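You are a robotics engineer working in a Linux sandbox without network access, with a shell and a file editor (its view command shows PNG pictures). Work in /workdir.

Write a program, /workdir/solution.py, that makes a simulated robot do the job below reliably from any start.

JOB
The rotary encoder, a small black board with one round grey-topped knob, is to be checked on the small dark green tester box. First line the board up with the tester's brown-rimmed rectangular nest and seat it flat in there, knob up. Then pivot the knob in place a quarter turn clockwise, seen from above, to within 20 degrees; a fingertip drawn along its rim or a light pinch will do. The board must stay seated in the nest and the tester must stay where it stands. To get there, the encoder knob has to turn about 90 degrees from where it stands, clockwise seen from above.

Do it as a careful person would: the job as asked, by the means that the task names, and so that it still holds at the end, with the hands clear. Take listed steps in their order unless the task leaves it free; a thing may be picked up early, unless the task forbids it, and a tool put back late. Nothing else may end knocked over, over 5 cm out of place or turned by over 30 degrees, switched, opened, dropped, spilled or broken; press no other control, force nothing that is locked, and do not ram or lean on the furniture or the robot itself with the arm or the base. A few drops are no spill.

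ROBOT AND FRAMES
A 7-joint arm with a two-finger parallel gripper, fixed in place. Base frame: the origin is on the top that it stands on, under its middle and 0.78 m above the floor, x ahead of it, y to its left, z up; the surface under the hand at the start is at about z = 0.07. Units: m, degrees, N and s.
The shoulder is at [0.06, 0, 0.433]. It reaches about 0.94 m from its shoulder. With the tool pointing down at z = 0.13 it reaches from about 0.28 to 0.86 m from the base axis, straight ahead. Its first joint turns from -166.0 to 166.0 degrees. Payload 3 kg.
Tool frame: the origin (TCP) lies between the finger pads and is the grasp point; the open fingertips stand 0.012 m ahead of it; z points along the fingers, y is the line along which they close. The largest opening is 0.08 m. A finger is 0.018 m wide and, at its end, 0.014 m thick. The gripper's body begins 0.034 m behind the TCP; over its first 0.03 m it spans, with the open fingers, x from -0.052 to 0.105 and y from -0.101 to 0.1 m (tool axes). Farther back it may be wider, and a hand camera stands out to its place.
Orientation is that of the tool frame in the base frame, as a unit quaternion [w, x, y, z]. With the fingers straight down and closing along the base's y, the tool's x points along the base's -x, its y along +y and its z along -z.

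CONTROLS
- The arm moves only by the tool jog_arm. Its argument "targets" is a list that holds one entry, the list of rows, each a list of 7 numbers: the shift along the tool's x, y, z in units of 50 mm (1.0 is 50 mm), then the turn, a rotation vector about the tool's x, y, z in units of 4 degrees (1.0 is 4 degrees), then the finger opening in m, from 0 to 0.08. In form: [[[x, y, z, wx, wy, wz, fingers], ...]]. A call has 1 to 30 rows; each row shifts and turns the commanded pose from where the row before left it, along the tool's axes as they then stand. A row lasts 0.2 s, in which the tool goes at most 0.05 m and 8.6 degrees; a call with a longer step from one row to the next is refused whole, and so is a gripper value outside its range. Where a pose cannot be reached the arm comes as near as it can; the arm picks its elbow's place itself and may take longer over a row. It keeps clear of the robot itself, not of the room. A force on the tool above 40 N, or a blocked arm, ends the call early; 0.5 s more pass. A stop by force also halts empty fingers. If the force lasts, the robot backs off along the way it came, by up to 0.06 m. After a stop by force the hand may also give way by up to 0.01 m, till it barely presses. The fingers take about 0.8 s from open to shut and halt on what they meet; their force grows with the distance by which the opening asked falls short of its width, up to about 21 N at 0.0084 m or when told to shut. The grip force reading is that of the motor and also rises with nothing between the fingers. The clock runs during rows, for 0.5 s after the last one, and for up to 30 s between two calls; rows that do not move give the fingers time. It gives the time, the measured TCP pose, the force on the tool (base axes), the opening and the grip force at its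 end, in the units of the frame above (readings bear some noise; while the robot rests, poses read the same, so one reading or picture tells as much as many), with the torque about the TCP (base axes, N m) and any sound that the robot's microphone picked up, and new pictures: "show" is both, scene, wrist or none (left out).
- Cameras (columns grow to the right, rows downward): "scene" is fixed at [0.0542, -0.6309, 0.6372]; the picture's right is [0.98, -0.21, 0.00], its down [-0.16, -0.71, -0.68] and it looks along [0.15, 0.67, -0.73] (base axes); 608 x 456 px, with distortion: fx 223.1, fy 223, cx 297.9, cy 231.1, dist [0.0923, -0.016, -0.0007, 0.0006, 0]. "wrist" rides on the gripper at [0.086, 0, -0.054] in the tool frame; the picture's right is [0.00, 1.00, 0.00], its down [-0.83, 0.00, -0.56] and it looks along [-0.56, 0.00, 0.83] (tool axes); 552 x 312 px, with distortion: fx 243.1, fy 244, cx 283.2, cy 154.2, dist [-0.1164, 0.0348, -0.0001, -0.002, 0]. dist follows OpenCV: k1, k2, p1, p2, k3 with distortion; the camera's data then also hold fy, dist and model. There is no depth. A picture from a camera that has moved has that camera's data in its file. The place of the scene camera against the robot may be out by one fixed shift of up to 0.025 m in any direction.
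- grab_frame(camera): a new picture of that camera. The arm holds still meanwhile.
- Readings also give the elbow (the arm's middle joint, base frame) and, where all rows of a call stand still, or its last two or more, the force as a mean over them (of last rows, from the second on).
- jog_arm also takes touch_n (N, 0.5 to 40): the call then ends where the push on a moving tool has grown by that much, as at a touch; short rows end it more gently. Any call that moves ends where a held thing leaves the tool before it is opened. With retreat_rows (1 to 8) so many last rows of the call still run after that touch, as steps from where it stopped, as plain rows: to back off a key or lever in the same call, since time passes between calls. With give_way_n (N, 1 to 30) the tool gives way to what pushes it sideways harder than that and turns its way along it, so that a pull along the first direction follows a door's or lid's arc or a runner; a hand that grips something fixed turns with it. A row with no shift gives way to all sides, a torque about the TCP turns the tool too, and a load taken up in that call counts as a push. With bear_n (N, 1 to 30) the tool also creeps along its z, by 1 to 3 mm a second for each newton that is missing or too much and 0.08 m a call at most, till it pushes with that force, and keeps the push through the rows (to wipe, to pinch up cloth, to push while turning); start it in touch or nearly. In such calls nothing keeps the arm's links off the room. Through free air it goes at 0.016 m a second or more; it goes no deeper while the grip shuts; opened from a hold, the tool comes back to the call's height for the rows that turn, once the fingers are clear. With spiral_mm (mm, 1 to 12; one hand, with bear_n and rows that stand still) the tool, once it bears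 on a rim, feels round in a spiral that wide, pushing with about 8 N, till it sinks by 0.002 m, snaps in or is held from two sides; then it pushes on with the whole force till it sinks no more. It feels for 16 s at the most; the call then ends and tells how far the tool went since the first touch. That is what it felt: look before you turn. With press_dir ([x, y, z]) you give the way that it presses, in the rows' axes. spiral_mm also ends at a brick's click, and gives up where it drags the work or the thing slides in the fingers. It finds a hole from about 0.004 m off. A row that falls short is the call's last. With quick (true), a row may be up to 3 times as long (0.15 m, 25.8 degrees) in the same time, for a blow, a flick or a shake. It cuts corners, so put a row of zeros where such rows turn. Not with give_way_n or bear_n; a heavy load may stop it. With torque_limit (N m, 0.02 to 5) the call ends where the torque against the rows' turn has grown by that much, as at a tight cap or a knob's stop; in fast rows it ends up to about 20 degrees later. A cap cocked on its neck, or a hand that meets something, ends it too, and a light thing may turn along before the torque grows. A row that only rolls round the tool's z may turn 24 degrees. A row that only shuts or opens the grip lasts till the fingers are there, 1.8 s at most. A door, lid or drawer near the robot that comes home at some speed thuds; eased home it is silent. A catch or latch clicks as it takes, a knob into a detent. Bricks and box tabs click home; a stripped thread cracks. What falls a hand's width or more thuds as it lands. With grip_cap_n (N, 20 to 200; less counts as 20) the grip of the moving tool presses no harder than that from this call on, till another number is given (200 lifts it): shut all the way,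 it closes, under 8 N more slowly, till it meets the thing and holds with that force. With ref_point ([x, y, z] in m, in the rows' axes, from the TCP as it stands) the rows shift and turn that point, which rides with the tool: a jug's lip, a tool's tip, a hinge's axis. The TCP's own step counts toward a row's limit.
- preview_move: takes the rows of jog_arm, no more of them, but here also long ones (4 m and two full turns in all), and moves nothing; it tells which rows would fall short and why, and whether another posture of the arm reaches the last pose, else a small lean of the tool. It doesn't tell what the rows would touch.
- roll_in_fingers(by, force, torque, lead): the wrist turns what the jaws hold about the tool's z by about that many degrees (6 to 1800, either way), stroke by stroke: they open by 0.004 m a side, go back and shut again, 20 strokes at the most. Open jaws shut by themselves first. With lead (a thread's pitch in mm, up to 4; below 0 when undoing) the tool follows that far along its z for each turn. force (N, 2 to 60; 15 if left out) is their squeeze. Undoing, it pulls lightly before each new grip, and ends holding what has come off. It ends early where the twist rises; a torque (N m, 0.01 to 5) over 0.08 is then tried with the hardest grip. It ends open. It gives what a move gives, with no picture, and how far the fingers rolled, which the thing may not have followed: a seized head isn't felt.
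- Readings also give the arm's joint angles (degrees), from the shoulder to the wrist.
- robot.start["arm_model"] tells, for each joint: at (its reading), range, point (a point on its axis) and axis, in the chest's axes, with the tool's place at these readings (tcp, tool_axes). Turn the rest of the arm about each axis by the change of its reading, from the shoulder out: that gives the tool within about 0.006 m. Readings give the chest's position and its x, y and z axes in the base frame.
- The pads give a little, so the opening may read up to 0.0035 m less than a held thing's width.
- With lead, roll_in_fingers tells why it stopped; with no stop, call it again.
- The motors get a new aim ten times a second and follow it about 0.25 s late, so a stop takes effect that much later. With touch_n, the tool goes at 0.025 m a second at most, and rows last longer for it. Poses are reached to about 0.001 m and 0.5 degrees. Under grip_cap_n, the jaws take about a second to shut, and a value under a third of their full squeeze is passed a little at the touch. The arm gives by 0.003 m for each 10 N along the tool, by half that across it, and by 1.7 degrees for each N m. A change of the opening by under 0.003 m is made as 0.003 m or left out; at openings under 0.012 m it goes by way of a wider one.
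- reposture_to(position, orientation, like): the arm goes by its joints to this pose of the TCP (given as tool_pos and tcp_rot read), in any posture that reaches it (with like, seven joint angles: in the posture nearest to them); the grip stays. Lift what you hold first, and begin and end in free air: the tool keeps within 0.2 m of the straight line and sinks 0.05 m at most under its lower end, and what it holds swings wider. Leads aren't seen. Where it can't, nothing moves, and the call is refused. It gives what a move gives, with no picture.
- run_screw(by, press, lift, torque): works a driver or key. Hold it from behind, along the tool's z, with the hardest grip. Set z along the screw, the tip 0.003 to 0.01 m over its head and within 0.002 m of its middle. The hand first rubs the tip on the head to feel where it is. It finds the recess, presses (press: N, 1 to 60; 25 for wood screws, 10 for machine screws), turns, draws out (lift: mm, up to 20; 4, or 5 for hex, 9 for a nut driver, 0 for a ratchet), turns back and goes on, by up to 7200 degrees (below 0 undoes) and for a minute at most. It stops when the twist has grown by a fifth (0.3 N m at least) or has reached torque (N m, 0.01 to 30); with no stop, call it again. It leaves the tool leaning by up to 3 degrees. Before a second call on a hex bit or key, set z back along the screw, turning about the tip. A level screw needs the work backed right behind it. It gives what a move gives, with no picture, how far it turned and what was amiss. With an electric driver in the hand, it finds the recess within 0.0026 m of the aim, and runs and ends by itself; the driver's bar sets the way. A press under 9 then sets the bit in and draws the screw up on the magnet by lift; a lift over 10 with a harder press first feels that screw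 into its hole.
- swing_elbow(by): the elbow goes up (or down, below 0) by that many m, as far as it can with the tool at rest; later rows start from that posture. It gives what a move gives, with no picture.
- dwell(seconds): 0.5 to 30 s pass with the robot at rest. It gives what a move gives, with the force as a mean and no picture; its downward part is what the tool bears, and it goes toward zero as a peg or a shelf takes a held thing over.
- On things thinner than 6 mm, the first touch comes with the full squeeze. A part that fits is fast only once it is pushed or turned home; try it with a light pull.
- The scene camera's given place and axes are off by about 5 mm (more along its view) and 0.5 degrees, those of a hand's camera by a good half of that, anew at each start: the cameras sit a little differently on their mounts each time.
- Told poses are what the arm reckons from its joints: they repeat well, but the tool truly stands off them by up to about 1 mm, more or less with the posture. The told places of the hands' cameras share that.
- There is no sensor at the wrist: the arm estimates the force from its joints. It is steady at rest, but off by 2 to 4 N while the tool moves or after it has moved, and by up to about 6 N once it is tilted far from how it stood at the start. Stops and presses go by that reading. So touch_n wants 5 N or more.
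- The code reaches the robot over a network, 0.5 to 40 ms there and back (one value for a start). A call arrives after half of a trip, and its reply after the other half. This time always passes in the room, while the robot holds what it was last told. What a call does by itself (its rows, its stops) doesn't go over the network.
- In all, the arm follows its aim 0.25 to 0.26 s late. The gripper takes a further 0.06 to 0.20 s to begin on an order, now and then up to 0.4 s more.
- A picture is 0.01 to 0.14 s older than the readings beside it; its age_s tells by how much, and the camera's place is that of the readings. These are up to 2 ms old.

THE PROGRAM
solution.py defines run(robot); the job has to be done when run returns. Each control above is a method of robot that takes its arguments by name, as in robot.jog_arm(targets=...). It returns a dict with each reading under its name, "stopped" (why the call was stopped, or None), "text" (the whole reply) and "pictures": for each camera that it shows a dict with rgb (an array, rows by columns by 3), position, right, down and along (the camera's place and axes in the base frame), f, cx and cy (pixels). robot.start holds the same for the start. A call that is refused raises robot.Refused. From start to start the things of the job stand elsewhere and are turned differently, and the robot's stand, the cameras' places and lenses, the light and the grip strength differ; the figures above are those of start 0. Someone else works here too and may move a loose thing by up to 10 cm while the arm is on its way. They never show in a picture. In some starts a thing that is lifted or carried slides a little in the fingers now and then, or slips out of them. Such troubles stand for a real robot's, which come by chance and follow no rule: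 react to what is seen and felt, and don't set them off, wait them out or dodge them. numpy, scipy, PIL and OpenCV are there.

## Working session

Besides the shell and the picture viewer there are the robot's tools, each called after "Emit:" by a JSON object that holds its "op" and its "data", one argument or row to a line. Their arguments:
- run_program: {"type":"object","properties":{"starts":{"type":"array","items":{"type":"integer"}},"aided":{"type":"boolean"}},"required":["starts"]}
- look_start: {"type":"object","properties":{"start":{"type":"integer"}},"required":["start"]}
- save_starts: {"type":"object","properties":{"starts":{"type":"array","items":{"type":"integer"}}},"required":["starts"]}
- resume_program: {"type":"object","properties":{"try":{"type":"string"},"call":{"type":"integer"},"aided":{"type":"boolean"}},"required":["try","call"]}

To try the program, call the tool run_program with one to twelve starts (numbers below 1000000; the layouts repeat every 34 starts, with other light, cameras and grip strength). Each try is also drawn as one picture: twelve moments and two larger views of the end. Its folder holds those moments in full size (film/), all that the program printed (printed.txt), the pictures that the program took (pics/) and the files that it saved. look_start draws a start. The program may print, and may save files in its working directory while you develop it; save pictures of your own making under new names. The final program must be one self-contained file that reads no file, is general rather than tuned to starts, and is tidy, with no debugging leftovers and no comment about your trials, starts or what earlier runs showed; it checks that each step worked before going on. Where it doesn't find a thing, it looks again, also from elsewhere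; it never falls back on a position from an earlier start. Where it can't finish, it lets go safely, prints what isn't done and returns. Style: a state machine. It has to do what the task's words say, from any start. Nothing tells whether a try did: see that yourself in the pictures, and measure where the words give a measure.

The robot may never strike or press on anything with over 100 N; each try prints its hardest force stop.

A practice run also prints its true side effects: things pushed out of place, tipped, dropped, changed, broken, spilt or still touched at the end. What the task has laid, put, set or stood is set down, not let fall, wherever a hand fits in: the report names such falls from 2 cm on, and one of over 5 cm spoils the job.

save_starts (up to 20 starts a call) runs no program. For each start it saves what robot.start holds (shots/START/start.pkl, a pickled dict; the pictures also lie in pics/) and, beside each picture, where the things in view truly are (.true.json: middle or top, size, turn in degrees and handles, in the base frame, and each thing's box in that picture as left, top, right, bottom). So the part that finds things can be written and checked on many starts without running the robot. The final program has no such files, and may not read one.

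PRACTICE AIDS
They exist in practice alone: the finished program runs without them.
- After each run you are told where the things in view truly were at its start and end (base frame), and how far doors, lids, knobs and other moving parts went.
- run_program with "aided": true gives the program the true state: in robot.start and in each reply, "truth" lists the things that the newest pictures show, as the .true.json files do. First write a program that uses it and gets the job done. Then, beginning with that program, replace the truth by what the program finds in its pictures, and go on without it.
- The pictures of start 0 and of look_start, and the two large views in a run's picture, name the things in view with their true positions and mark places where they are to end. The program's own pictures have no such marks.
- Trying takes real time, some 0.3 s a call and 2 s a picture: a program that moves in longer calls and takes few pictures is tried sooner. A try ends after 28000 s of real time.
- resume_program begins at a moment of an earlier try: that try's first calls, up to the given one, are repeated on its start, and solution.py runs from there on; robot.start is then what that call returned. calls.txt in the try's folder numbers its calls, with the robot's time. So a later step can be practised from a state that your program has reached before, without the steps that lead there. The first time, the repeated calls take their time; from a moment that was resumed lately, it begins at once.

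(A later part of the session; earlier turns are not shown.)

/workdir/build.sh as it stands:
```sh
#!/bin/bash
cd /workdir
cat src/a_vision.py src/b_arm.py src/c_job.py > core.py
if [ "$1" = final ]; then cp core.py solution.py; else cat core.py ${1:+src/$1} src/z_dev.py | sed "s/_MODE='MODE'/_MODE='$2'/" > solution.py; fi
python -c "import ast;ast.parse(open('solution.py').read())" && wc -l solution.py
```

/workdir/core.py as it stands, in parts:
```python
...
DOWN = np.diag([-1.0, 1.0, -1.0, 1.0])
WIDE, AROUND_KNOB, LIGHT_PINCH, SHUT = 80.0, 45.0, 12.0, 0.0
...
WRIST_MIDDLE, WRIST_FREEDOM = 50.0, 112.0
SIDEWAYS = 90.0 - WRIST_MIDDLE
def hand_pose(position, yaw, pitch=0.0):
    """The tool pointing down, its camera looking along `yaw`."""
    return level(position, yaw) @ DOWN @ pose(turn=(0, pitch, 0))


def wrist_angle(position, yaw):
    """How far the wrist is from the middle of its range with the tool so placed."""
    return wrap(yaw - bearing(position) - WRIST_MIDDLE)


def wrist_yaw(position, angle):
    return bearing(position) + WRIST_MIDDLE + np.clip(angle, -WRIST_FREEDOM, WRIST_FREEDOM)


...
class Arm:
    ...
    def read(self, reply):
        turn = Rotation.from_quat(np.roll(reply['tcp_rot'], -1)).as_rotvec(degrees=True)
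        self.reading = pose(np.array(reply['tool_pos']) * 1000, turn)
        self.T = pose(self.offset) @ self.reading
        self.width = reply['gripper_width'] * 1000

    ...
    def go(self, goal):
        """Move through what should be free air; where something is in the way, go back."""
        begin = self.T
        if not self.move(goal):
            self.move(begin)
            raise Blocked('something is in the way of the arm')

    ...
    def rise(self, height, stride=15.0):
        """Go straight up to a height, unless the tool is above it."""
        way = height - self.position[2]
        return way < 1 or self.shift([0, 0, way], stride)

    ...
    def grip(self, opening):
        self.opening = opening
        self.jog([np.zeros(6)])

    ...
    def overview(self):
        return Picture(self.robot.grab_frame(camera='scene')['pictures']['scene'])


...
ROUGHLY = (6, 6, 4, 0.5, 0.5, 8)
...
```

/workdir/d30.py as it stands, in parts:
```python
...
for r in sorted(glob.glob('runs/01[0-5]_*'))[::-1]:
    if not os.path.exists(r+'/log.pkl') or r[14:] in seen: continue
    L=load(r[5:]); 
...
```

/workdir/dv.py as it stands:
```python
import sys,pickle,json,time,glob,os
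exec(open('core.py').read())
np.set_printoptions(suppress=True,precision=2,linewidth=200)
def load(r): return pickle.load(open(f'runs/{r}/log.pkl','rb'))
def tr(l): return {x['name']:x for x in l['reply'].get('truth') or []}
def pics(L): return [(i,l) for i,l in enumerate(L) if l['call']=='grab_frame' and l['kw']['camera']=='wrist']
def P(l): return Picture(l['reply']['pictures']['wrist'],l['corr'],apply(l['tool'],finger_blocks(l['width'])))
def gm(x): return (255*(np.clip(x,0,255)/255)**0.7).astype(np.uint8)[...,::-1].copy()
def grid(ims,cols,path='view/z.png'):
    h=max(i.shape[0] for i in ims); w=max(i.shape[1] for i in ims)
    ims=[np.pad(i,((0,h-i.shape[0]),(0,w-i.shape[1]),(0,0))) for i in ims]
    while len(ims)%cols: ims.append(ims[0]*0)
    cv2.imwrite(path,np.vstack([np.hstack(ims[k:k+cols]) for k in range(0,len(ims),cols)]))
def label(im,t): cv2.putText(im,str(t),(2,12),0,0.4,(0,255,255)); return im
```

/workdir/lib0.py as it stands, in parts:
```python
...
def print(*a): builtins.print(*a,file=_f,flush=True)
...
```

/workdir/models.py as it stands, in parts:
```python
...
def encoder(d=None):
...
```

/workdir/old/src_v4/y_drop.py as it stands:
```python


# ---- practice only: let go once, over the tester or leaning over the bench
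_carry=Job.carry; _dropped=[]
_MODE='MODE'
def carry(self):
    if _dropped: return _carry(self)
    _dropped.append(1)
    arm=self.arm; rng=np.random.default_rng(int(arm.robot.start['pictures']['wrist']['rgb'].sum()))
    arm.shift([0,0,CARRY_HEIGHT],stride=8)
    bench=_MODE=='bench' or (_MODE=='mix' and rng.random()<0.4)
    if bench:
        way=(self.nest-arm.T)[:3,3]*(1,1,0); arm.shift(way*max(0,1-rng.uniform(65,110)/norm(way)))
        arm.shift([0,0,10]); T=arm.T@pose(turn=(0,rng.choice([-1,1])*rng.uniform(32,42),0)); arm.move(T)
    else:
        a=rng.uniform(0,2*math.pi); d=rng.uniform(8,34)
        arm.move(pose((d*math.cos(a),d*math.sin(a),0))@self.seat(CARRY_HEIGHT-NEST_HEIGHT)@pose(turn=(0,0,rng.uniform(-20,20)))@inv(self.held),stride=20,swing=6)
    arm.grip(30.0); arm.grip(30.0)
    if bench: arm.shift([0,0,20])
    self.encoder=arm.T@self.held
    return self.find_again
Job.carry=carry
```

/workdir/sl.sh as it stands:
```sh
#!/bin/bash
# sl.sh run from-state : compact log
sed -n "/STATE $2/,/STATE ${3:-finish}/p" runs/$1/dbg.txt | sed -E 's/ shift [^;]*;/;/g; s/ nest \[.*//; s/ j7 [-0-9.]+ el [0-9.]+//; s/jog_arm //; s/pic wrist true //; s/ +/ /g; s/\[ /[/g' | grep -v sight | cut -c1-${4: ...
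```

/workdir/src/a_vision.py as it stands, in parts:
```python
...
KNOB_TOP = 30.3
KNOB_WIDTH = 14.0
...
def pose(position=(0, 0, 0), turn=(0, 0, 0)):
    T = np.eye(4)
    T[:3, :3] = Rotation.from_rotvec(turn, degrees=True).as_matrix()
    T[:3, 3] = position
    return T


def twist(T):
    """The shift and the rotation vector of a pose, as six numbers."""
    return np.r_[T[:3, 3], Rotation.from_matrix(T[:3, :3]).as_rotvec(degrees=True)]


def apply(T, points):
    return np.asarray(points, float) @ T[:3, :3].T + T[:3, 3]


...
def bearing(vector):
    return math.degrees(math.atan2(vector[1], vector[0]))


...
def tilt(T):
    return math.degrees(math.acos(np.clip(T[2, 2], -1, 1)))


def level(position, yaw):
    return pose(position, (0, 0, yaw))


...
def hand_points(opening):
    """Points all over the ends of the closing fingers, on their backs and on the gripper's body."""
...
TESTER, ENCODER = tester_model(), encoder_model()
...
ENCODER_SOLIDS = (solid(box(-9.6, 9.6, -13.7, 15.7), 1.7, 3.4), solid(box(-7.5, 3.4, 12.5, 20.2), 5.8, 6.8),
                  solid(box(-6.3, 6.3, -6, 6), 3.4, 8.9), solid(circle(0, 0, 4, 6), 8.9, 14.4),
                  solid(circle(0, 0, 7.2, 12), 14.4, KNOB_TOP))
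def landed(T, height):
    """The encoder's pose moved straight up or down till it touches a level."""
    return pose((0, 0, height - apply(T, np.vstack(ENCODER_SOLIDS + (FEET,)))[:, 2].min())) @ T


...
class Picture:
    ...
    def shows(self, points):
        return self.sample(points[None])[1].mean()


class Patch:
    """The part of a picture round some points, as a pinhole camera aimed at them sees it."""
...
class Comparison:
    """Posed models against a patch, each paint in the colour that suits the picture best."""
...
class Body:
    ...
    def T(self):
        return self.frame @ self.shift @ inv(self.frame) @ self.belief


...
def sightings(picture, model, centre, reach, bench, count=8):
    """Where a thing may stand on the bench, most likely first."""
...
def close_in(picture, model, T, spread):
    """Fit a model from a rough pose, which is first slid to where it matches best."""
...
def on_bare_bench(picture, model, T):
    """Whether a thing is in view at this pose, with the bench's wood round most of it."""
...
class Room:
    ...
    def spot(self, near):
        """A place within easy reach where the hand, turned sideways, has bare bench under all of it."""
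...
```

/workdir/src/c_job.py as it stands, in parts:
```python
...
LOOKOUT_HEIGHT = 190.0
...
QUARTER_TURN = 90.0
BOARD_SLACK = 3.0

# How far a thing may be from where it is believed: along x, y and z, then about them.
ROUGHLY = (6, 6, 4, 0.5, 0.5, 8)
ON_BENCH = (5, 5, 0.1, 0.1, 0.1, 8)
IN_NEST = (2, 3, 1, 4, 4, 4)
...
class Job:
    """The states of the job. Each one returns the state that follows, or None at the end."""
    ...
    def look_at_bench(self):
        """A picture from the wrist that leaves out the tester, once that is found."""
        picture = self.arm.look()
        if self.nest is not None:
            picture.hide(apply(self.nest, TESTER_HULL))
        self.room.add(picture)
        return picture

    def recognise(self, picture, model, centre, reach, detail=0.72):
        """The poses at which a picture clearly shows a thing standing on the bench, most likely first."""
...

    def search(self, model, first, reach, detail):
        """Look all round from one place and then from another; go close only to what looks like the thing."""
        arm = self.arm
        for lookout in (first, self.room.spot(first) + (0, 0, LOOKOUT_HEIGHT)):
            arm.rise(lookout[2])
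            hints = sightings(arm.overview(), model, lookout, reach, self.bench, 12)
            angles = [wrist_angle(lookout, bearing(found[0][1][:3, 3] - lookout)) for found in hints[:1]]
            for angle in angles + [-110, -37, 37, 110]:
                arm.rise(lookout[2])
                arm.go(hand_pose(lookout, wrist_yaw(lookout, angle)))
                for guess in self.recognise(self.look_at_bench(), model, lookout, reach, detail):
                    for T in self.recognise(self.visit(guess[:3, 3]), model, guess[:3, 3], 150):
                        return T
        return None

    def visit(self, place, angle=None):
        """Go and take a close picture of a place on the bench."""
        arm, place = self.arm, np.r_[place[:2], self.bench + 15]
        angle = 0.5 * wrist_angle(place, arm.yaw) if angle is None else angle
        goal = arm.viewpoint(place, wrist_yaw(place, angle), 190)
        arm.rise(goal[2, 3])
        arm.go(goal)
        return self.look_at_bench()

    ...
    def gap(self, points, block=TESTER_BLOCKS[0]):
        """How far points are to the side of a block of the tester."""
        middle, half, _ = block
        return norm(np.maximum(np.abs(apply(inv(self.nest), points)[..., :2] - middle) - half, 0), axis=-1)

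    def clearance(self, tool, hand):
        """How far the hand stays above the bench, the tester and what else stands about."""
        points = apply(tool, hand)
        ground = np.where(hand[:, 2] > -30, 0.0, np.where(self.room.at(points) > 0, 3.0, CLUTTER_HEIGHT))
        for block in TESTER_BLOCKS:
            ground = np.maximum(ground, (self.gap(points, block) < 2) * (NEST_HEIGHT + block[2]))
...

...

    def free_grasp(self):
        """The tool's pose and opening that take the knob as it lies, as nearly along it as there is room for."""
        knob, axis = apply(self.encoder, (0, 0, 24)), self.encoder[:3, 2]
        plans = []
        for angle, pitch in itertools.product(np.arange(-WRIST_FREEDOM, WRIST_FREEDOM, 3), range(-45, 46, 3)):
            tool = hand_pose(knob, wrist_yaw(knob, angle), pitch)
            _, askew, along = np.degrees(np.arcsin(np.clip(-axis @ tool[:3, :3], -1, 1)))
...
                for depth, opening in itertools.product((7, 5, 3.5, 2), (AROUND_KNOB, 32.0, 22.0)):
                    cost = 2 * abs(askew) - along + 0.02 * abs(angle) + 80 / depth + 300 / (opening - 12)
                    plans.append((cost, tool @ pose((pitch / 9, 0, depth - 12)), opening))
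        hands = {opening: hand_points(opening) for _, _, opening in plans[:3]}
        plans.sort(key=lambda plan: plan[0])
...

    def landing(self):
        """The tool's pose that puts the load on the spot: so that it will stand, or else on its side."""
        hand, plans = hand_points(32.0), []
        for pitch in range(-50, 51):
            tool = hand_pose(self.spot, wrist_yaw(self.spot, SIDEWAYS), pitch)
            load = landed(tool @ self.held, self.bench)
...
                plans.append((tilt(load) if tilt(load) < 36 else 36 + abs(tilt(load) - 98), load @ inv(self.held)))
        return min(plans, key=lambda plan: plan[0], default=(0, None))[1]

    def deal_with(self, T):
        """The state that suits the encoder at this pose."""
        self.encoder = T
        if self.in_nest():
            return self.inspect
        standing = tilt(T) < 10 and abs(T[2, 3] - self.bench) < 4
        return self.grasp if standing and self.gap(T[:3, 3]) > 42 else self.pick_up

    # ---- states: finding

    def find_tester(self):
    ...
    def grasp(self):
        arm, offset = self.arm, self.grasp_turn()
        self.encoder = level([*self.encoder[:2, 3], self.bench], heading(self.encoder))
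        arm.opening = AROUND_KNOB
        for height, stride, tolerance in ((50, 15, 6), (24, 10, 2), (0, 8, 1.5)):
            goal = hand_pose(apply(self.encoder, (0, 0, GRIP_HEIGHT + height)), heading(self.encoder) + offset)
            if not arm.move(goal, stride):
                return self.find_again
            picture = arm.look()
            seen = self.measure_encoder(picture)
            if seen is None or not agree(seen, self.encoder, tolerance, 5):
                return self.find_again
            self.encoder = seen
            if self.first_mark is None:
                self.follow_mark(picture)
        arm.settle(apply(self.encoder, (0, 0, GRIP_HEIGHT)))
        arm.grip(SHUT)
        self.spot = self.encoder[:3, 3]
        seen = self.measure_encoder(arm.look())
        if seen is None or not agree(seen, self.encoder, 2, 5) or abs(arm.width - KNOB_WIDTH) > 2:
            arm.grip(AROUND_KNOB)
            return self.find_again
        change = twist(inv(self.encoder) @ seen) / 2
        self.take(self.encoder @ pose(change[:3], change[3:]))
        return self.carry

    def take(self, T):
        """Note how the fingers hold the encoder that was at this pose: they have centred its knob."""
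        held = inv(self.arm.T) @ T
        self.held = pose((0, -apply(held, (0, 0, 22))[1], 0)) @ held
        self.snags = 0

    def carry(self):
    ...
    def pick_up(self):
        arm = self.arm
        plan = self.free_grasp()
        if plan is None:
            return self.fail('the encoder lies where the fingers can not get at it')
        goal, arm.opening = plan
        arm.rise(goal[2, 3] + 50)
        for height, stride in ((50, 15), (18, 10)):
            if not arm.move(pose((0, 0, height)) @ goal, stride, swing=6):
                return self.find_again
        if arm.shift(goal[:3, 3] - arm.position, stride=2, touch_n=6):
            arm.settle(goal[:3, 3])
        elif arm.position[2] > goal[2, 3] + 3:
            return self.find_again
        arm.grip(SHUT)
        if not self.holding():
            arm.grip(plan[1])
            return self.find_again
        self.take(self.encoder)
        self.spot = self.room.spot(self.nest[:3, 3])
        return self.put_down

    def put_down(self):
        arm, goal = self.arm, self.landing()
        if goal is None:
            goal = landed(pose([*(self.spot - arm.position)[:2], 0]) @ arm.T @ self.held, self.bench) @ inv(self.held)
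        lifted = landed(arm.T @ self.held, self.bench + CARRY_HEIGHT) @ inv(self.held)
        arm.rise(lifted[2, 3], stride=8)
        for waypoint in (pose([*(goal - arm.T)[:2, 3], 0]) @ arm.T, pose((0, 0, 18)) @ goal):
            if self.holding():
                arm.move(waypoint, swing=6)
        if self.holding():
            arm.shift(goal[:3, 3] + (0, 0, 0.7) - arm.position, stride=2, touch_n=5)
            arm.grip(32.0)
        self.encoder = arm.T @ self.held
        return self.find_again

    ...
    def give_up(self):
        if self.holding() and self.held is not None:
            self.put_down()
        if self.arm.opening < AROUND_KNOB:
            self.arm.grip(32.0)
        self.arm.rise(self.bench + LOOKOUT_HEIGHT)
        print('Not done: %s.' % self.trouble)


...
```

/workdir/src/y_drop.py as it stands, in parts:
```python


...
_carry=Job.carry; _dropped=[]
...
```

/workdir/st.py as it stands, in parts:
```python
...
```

```bash
cd /workdir && python st.py runs/016_*; cut -c1-200 runs/016_start10/dbg.txt | head -40; ./sl.sh 016_start8 look_over_tester give_up 200; cat d23.py
```

```text
016_start10
016_start4 F345/628 t101(104) plan:24/45 land:15/98 F275/354 t104(104) plan:45/45 land:31/27
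016_start7 F331/495 t38(35) plan:24/45 land:13/1
016_start8 F274/349 t96(95) plan:None/None
STATE find_tester
  #1 pic scene true enc [0.111, -0.627, 0.077] -36.0 0 knob [0.109, -0.629, 0.093] 0.0 nest [0.357, -0.659, 0.09] -45.0
    sight [(0.1, 361, -658), (0.44, 445, -370), (0.52, 229, -412), (0.58, 304, -157)]
  #2 jog_arm t 2.4 p [-251.1 -439.2  389.7] F [-1.9, 0.6, -0.1] w 0.0801 0.0 j7 -105.5 el 0.7483  
  #3 pic wrist true enc [0.111, -0.627, 0.077] -36.0 0 knob [0.109, -0.629, 0.093] 0.0 nest [0.357, -0.659, 0.09] -45.0
    sight [(0.07, 357, -660), (0.2, 103, -278), (0.32, 4, -383), (0.34, 271, -132)]
    fit T like 0.89 at [ 356.74 -660.3    91.16] yaw -45.0 tilt 0.1 shift [ 0.04  0.16  1.16 -0.06  0.01 -0.05];
    fit T like 0.77 at [ 386.3  -690.56   90.85] yaw 135.7 tilt 0.1 shift [-1.29  0.8   0.85 -0.12  0.03  0.68];
    fit T like 0.71 at [ 372.61 -655.2    88.14] yaw -127.2 tilt 0.1 shift [-0.87 -3.27 -1.86 -0.03  0.08  7.75];
    fit T like 0.72 at [ 372.34 -652.1    87.43] yaw -82.6 tilt 0.0 shift [ 0.19  1.96 -2.57 -0.04  0.01  7.44];
    fit T like 0.51 at [ 506.31 -425.66   92.99] yaw 130.2 tilt 0.2 shift [ 1.28 -0.73  2.99 -0.11 -0.13 10.21];
    fit T like 0.63 at [ 496.42 -404.59   89.17] yaw -45.2 tilt 0.1 shift [-0.7   3.18 -0.83 -0.02 -0.06 -0.19];
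    fit T like 0.67 at [ 467.84 -402.1    89.07] yaw 1.9 tilt 0.1 shift [-0.02  5.71 -0.93 -0.05  0.04  1.89];
    fit T like 0.55 at [ 513.67 -421.25   90.22] yaw 145.4 tilt 0.0 shift [  0.22  -2.49   0.22  -0.02   0.01 -19.64];
  #4 jog_arm t 8.9 p [-249.5 -439.3  389.6] F [-1.4, 0.6, -0.5] w 0.0801 0.0 j7 54.2 el 0.7481  
  #5 pic wrist true enc [0.111, -0.627, 0.077] -36.0 0 knob [0.109, -0.629, 0.093] 0.0 nest [0.357, -0.659, 0.09] -45.0
    sight []
  #6 jog_arm t 11.7 p [-249.5 -439.3  389.2] F [-0.7, -0.6, -0.3] w 0.0801 0.1 j7 -18.6 el 0.748  
  #7 pic wrist true enc [0.111, -0.627, 0.077] -36.0 0 knob [0.109, -0.629, 0.093] 0.0 nest [0.357, -0.659, 0.09] -45.0
    sight [(0.29, -69, -458), (0.55, 111, -632), (0.81, 2, -566)]
    fit T like 0.37 at [ 109.99 -628.16   87.73] yaw -124.8 tilt 0.1 shift [ 2.52  3.04 -2.27 -0.02  0.08 10.16];
    fit T like 0.19 at [ 102.5  -632.6    85.77] yaw -174.1 tilt 0.1 shift [-0.94  5.72 -4.23  0.    0.08  5.89];
    fit T like 0.19 at [ 110.04 -658.3    83.06] yaw 120.8 tilt 0.1 shift [-2.24 10.84 -6.94  0.13  0.02  0.82];
    fit T like 0.32 at [  92.11 -620.96   87.33] yaw -54.3 tilt 0.0 shift [ 2.09  6.29 -2.67 -0.01  0.02  5.65];
  #8 jog_arm t 15.2 p [-249.5 -439.   390.8] F [-1.5, 0.2, -0.5] w 0.0801 0.1 j7 -92.8 el 0.7479  
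  #9 pic wrist true enc [0.111, -0.627, 0.077] -36.0 0 knob [0.109, -0.629, 0.093] 0.0 nest [0.357, -0.659, 0.09] -45.0
    sight [(0.07, 357, -660), (0.21, 99, -281), (0.29, 245, -855), (0.34, 277, -101)]
    fit T like 0.89 at [ 356.54 -660.4    91.23] yaw -45.3 tilt 0.0 shift [-0.16  0.07  1.23 -0.04  0.02 -0.29];
    fit T like 0.80 at [ 386.35 -690.89   90.99] yaw 135.3 tilt 0.1 shift [-1.25  0.47  0.99 -0.09  0.05  0.35];
    fit T like 0.59 at [ 373.87 -696.2    90.83] yaw 90.8 tilt 0.2 shift [ 1.72  1.57  0.83 -0.14 -0.08  0.83];
    fit T like 0.76 at [ 374.41 -653.34   88.08] yaw -120.1 tilt 0.1 shift [-0.35 -1.99 -1.92  0.    0.11 14.87];
    fit T like 0.69 at [ 276.57 -100.52   91.98] yaw -135.6 tilt 0.1 shift [-0.75  0.51  1.98 -0.01 -0.08 -0.6 ];
    fit T like 0.65 at [ 253.25 -140.13   88.64] yaw 89.6 tilt 0.0 shift [-0.24  1.92 -1.36  0.    0.01 -0.43];
    fit T like 0.62 at [ 249.42 -128.9    89.01] yaw 43.7 tilt 0.1 shift [-3.56 -1.39 -0.99 -0.03 -0.04 -1.29];
    fit T like 0.71 at [255.1  -94.71  87.43] yaw -83.6 tilt 0.0 shift [-1.06  0.18 -2.57 -0.    0.02  6.43];
    fit T like 0.23 at [ 196.54 -334.02   87.08] yaw -81.9 tilt 0.1 shift [-1.41 -7.87 -2.92  0.04  0.07 -6.91];
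    fit T like 0.31 at [ 185.6  -351.85   89.99] yaw 61.9 tilt 0.1 shift [ 1.81 -0.9  -0.01 -0.01  0.1   1.85];
    fit T like 0.16 at [ 207.79 -320.08   87.83] yaw -114.4 tilt 0.1 shift [-0.12 -3.94 -2.17 -0.02  0.09  5.56];
    fit T like 0.14 at [ 207.27 -374.32   87.34] yaw 105.1 tilt 0.0 shift [-1.99 -5.96 -2.66 -0.01  0.04  0.06];
  #10 jog_arm t 19.7 p [-249.5 -439.   389.7] F [-1.7, 0.2, -0.5] w 0.0801 0.0 j7 -165.9 el 0.7481  
STATE look_over_tester
 #35 t 60.8 p [356.1 -606.2 159. ] F [-0.5, 0.1, -0.3] w 0.08 0.0 
 #36 enc [0.396, -0.581, 0.079] -47.0 95 knob [0.388, -0.568, 0.078] -2.3
 #37 t 64.0 p [361.4 -607.9 160.2] F [-0.8, 0.0, -0.2] w 0.08 0.0 
 #38 enc [0.396, -0.581, 0.079] -47.0 95 knob [0.388, -0.568, 0.078] -2.3
 #39 t 66.3 p [379.8 -628.6 165.5] F [0.5, 0.7, 0.1] w 0.08 0.0 
 #40 enc [0.396, -0.581, 0.079] -47.0 95 knob [0.388, -0.568, 0.078] -2.3
 #41 t 68.7 p [356.3 -620.8 154.1] F [0.3, -0.7, 0.3] w 0.08 0.0 
 #42 enc [0.396, -0.581, 0.079] -47.0 95 knob [0.388, -0.568, 0.078] -2.3
 fallen 274 of 349 knob [386.26 -567.87 77.9 ] tilt 96
STATE pick_up
 plan True None
STATE give_up
from dv import *
def truth_pose(t):
    e,k=(np.array(t[n]['centre'])*1000 for n in('rotary encoder','encoder knob')); return e,k
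def round_views(L,idx):
    V=[]
    ls=[L[i] for i in idx]
    # the spot is where the optical axes meet
    p=P(ls[0]); spot=apply(p.T,(0,0,140))
    for l in ls:
        p=P(l); p.hide(apply(l['nest'],TESTER_HULL)); patch=Patch(p,spot+solid(circle(0,0,20),-12,12),20); V.append((patch,islands(patch)))
    return V,spot
def tester_views(L,idx):
    refs=[l for i,l in pics(L) if l['state']=='calibrate'][-4:][::-1]; V=[]; nest=L[idx[0]]['nest']
    for i,q in zip(idx,refs):
        l=L[i]; patch=Patch(P(l),apply(nest,TESTER.points),55); V.append((patch,novelty(patch,*earlier(patch,P({**q,'corr':l['corr']}),nest[2,3]))))
    return V,apply(nest,TESTER_MIDDLE)
def show(V,T,ims,name):
    for patch,e in V:
        lab,_=patch.draw([(ENCODER,T)],2); u=tuple(map(float,patch.pixels(apply(T,ENCODER_MIDDLE))*2))
        im=cv2.resize(gm(patch.rgb*(0.6+0.4*patch.valid[...,None])),None,fx=2,fy=2,interpolation=cv2.INTER_CUBIC); ev=cv2.resize(np.dstack([e*127+128]*3).astype(np.uint8),None,fx=2,fy=2)
        m=lab>0
        for x in (im,ev): x[m!=grow(m,1)]=(0,0,255); ims.append(label(cv2.getRectSubPix(x,(180,180),u),name))
if __name__=='__main__':
    L=load('014_start14'); ims=[]
    for V,c in (round_views(L,[47,49,51,53]),tester_views(L,[65,67,69,71])):
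        T,e,t=fallen_pose(V,c); print(e,t,tilt(T)); show(V,T,ims,'')
    grid(ims,8)
```

```bash
cd /workdir && sed -n '40,200p' runs/016_start10/dbg.txt | grep -vE "like 0\.[0-6]" | cut -c1-150; cat > d31.py <<'E'
from dv import *
L=load('016_start10'); ims=[]
for i,l in pics(L):
    p=P(l); T=level([357,-659,90],-45)
    if p.shows(apply(T,TESTER.points))<0.3: continue
    b=close_in(p,TESTER,T,ROUGHLY); print(i,round(b.likeness,2),round(b.detail,2),b.T[:3,3],on_bare_bench(p,TESTER,T),p.shows(apply(T,TESTER.points)))
    pa=Patch(p,apply(T,TESTER.points),15); ims.append(label(cv2.resize(gm(pa.rgb),(300,300),interpolation=cv2.INTER_CUBIC),i))
    c=Comparison(pa,[(TESTER,b.T)],0.8); d=c.cover[...,1:]@c.usual+c.cover[...,:1]*c.ground
    ims.append(cv2.resize(gm(d*(0.5+0.5*c.used[...,None])),(300,300),interpolation=cv2.INTER_CUBIC))
grid(ims,4)
E
python d31.py
```

```text
  #10 jog_arm t 19.7 p [-249.5 -439.   389.7] F [-1.7, 0.2, -0.5] w 0.0801 0.0 j7 -165.9 el 0.7481  
  #11 pic wrist true enc [0.111, -0.627, 0.077] -36.0 0 knob [0.109, -0.629, 0.093] 0.0 nest [0.357, -0.659, 0.09] -45.0
    sight [(0.1, 354, -660), (0.25, 17, -378), (0.3, 250, -142), (0.39, 317, -81)]
    fit T like 0.79 at [ 353.29 -659.51   90.43] yaw -45.6 tilt 0.0 shift [-1.08  0.68  0.43  0.04 -0.03 -0.63];
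  #12 pic scene true enc [0.111, -0.627, 0.077] -36.0 0 knob [0.109, -0.629, 0.093] 0.0 nest [0.357, -0.659, 0.09] -45.0
    sight [(0.1, 362, -658), (0.31, 632, -199), (0.32, 612, -545), (0.4, 471, -326)]
  #13 jog_arm t 26.9 p [  35.9 -504.7  259. ] F [-1.0, 0.9, -0.5] w 0.0801 0.1 j7 -67.9 el 0.733  
  #14 pic wrist true enc [0.111, -0.627, 0.077] -36.0 0 knob [0.109, -0.629, 0.093] 0.0 nest [0.357, -0.659, 0.09] -45.0
    sight [(0.11, 357, -661), (0.2, 595, -244), (0.36, 190, -350), (0.5, 171, -258)]
    fit T like 0.74 at [ 355.12 -658.58   90.97] yaw -45.4 tilt 0.2 shift [-5.58  4.12  0.97 -0.18 -0.13 -0.43];
  #15 jog_arm t 32.3 p [  35.8 -504.5  260.2] F [-1.4, 0.3, -0.8] w 0.0801 0.0 j7 -68.0 el 0.7329  
  #16 jog_arm t 36.4 p [  36.  -504.7  259.9] F [-1.2, -0.1, -0.1] w 0.0801 0.1 j7 50.3 el 0.7329  
  #17 pic wrist true enc [0.111, -0.627, 0.077] -36.0 0 knob [0.109, -0.629, 0.093] 0.0 nest [0.357, -0.659, 0.09] -45.0
    sight [(0.8, 53, -415), (0.82, 108, -624)]
  #18 jog_arm t 39.5 p [  36.3 -503.9  260.1] F [-1.6, -0.7, 0.5] w 0.0801 0.1 j7 -21.9 el 0.734  
  #19 pic wrist true enc [0.111, -0.627, 0.077] -36.0 0 knob [0.109, -0.629, 0.093] 0.0 nest [0.357, -0.659, 0.09] -45.0
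    sight [(0.26, 352, -651), (0.61, 210, -366), (0.66, 327, -476), (0.67, 100, -628)]
  #20 jog_arm t 43.7 p [  36.8 -505.   260.6] F [-1.2, -0.5, -0.7] w 0.0801 0.0 j7 -94.2 el 0.7332  
  #21 pic wrist true enc [0.111, -0.627, 0.077] -36.0 0 knob [0.109, -0.629, 0.093] 0.0 nest [0.357, -0.659, 0.09] -45.0
    sight [(0.4, 194, -354), (0.41, 163, -275), (0.45, 350, -646), (0.55, 11, -428)]
    fit T like 0.72 at [ 381.6  -685.48   92.16] yaw 140.4 tilt 0.1 shift [ -0.16 -15.68   2.16   0.     0.06  -9.55];
  #22 jog_arm t 49.1 p [  36.4 -504.1  259.5] F [-0.5, 0.2, -0.1] w 0.0801 0.1 j7 -165.8 el 0.733  
  #23 pic wrist true enc [0.111, -0.627, 0.077] -36.0 0 knob [0.109, -0.629, 0.093] 0.0 nest [0.357, -0.659, 0.09] -45.0
    sight [(0.26, 514, -419), (0.28, 522, -407), (0.38, 199, -358), (0.45, 529, -286)]
STATE give_up
3 0.89 0.38 [ 356.17 -660.25   91.31] True 1.0
9 0.9 0.37 [ 356.68 -660.43   91.06] True 1.0
11 0.8 0.13 [ 354.89 -659.6    89.92] True 1.0
14 0.73 0.34 [ 355.15 -658.6    90.84] True 1.0
19 0.57 -0.0 [ 351.31 -653.77   89.97] True 0.6361111111111111
21 0.41 -0.22 [ 342.69 -651.31   88.4 ] False 0.42777777777777776
```

View /workdir/view/z.png

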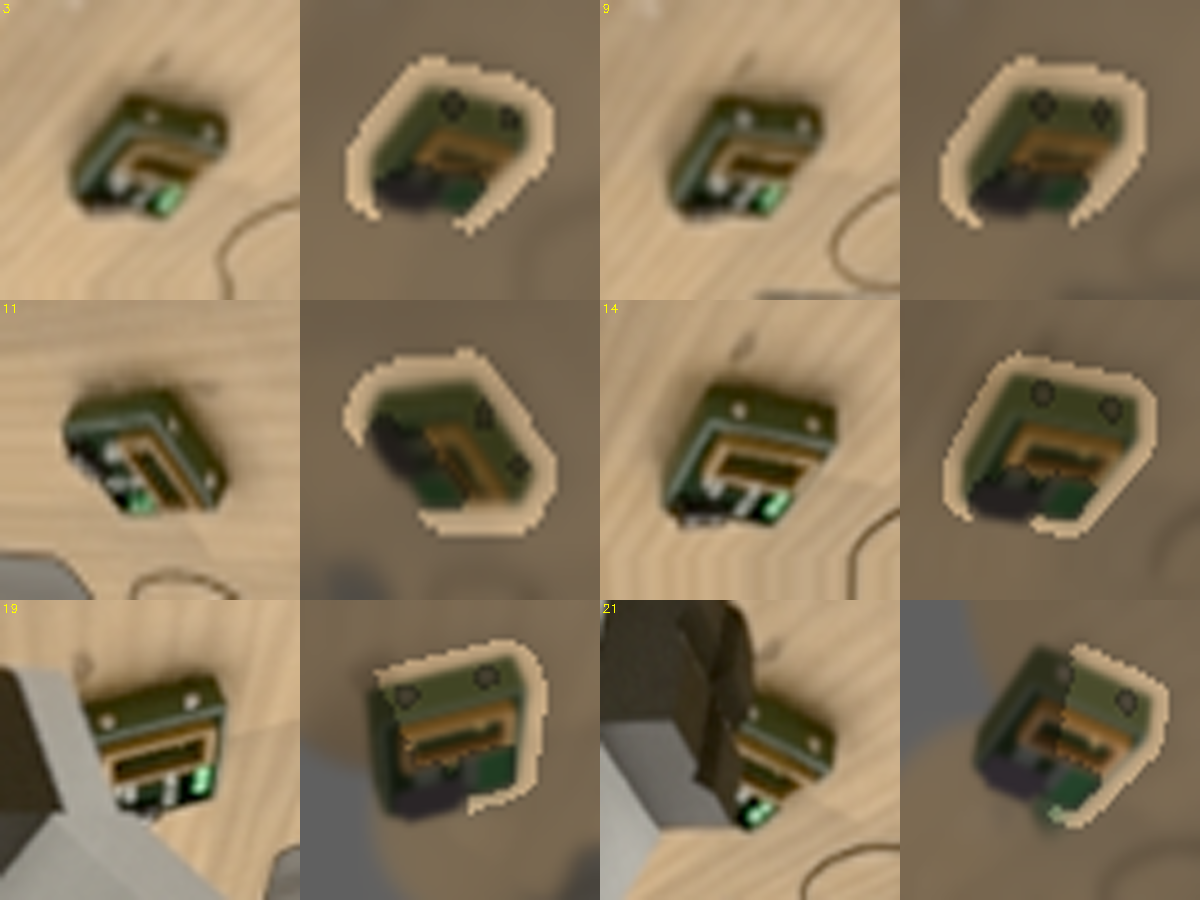

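```bash
cd /workdir && python - <<'E'
p='src/c_job.py'; s=open(p).read()
a=s.index('    def search('); b=s.index('    def visit(')
s=s[:a]+'''    def search(self, model, first, reach, detail):
        """Look all round from one place and then from others; go close only to what looks like the thing."""
        arm = self.arm
        arm.rise(first[2])
        hints = [found[0][1][:3, 3] for found in sightings(arm.overview(), model, first, reach, self.bench, 12)]
        for near in [None] + hints[:1] + [first]:
            lookout = first if near is None else self.room.spot(near) + (0, 0, LOOKOUT_HEIGHT)
            angles = [wrist_angle(lookout, bearing(hint - lookout)) for hint in hints[:1]]
            for angle in angles + [-110, -37, 37, 110]:
                arm.rise(lookout[2])
                arm.go(hand_pose(lookout, wrist_yaw(lookout, angle)))
                for guess in self.recognise(self.look_at_bench(), model, lookout, reach, detail):
                    for T in self.recognise(self.visit(guess[:3, 3]), model, guess[:3, 3], 150):
                        return T
        return None

'''+s[b:]
a=s.index('    def free_grasp('); b=s.index('    def deal_with(')
s=s[:a]+'''    def free_grasp(self):
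        """The tool's pose and opening that take the encoder as it lies.

        Best is a hold on the knob, as nearly along it as there is room for; else one from end to end.
        """
        knob, middle = apply(self.encoder, [(0, 0, 24), (0, 0, KNOB_TOP / 2)])
        plans = []
        for angle, pitch in itertools.product(np.arange(-WRIST_FREEDOM, WRIST_FREEDOM, 3), range(-45, 46, 3)):
            tool = hand_pose(knob, wrist_yaw(knob, angle), pitch)
            _, askew, along = np.degrees(np.arcsin(np.clip(-self.encoder[:3, 2] @ tool[:3, :3], -1, 1)))
            if abs(askew) < 5 and (abs(pitch) <= 24 or abs(angle - SIDEWAYS) < 35):
                cost, openings = 2 * abs(askew) - along, (AROUND_KNOB, 32.0, 22.0)
            elif abs(askew) > 70 and pitch == 0:
                cost, openings, tool[:3, 3] = 300 - abs(askew), (AROUND_KNOB,), middle
            else:
                continue
            for side, depth, opening in itertools.product((0, -4, 4), (7, 5, 3.5, 2), openings):
                risk = 0.02 * abs(angle) + 6 * abs(side) + 80 / depth + 300 / (opening - 12)
                plans.append((cost + risk, tool @ pose((pitch / 9 + side, 0, depth - 12)), opening))
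        hands = {opening: hand_points(opening) for opening in {plan[2] for plan in plans}}
        plans.sort(key=lambda plan: plan[0])
        return next((plan[1:] for plan in plans if self.clearance(plan[1], hands[plan[2]]) > 1), None)

    def landing(self):
        """The tool's pose that puts the load on the spot: so that it will stand, or else lying sideways."""
        hand, plans = hand_points(32.0), []
        yaw = wrist_yaw(self.spot, SIDEWAYS if abs(self.held[1, 2]) < 0.7 else SIDEWAYS - 90)
        for pitch in range(-50, 51):
            load = landed(hand_pose(self.spot, yaw, pitch) @ self.held, self.bench)
            if self.clearance(load @ inv(self.held), hand) > 0.5:
                cost = tilt(load) if tilt(load) < TOPPLING else TOPPLING + abs(tilt(load) - LYING)
                plans.append((cost + 0.2 * abs(pitch), load @ inv(self.held)))
        return min(plans, key=lambda plan: plan[0], default=(0, None))[1]

'''+s[b:]
s=s.replace('''        self.take(self.encoder @ pose(change[:3], change[3:]))
        return self.carry

    def take(self, T):
        """Note how the fingers hold the encoder that was at this pose: they have centred its knob."""
        held = inv(self.arm.T) @ T
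        self.held = pose((0, -apply(held, (0, 0, 22))[1], 0)) @ held
        self.snags = 0
''','''        held = inv(arm.T) @ self.encoder @ pose(change[:3], change[3:])
        self.held = pose((0, -apply(held, (0, 0, 22))[1], 0)) @ held  # the fingers have centred the knob
        self.snags = 0
        return self.carry
''')
s=s.replace("        self.take(self.encoder)\n","        self.held = inv(arm.T) @ self.encoder\n")
s=s.replace('''BOARD_SLACK = 3.0
''','''BOARD_SLACK = 3.0

# The encoder's lean from which it falls over, and its lean when it lies on its side.
TOPPLING, LYING = 36.0, 98.0
''')
s=s.replace("            arm.grip(32.0)\n        self.encoder = arm.T @ self.held","            arm.grip(arm.width + 18)\n        self.encoder = arm.T @ self.held")
s=s.replace("            self.arm.grip(32.0)\n        self.arm.rise","            self.arm.grip(AROUND_KNOB)\n        self.arm.rise")
open(p,'w').write(s)
E
./build.sh y_drop.py mix; sed -i "s/r\[14:\] in seen/r[14:] in seen or len(seen)>3/" d30.py; time python d30.py; grep -n "def give_up" -A10 src/c_job.py
```

```text
1428 solution.py
015_start8 [ 205. -535.] d 153.0 r 573.0 room 150.0 27+30>98 42+30>23 24+50>21 24+50>21
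015_start7 [ 185. -435.] d 173.0 r 473.0 room 160.0 42+30>23 42+30>23 24+50>21 24+50>21
015_start6 [ 415. -425.] d 197.0 r 594.0 room 109.0 42+30>23 42+30>23 24+50>21 24+50>21
015_start4 [ 285. -495.] d 169.0 r 571.0 room 145.0 42+30>23 42+30>23 24+50>21 24+50>21
493:    def give_up(self):
494-        if self.holding() and self.held is not None:
495-            self.put_down()
496-        if self.arm.opening < AROUND_KNOB:
497-            self.arm.grip(AROUND_KNOB)
498-        self.arm.rise(self.bench + LOOKOUT_HEIGHT)
499-        print('Not done: %s.' % self.trouble)
500-
501-
502-def run(robot):
503-    Job(robot).run()
real	0m2.884s
user	0m2.935s
sys	0m0.151s
```

```bash
cd /workdir && python - <<'E'
p='src/c_job.py'; s=open(p).read()
s=s.replace('''        if self.arm.opening < AROUND_KNOB:
            self.arm.grip(AROUND_KNOB)
''','''        elif self.arm.opening < KNOB_WIDTH:
            self.arm.grip(self.arm.width + 10)
''')
open(p,'w').write(s)
E
./build.sh y_drop.py mix; cat > d32.py <<'E'
from dv import *
import types
L=load('016_start8'); j=Job(types.SimpleNamespace(start=L[0]['reply'])); j.nest=L[-1]['nest']; j.bench=L[-1]['bench']; j.encoder=L[-1]['encoder']
j.spot=j.room.spot(j.nest[:3,3])
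t=time.time(); plan=j.free_grasp(); print(time.time()-t,twist(inv(j.encoder)@plan[0]),plan[1]); j.held=inv(plan[0])@j.encoder; g=j.landing(); print(tilt(g@DOWN),tilt(g@j.held),wrist_angle(j.spot,bearing((g@j.held)[:3,2])))
# how many lying poses round the tester have a plan
rng=np.random.default_rng(1); n=ok=end=0
while n<120:
    T=landed(j.nest@pose((rng.uniform(-45,90),rng.uniform(-58,58),0),(0,0,rng.uniform(0,360)))@pose(turn=(0,96,0))@pose(turn=(0,0,rng.choice([0,90,180]))),j.bench)
    g=j.gap(apply(T,np.vstack(ENCODER_SOLIDS))).min()
    if g<0.5 or g>15: continue
    n+=1; j.encoder=T; plan=j.free_grasp()
    if plan: ok+=1; end+=abs((inv(plan[0])@T)[1,2])>0.7
    else: print('none',twist(inv(j.nest)@T)[:2],(inv(j.nest)@T)[:3,2],round(g))
print(n,ok,end)
E
python d32.py
```

```text
1428 solution.py
0.23848271369934082 [-4.97  0.23 14.63 66.53 62.66 70.51] 45.0
0.0 95.9613064272395 40.74929853283044
none [35.4  57.34] [-0.62 -0.77 -0.1 ] 1
none [-44.7   21.61] [ 0.66 -0.74 -0.1 ] 2
120 118 35
```

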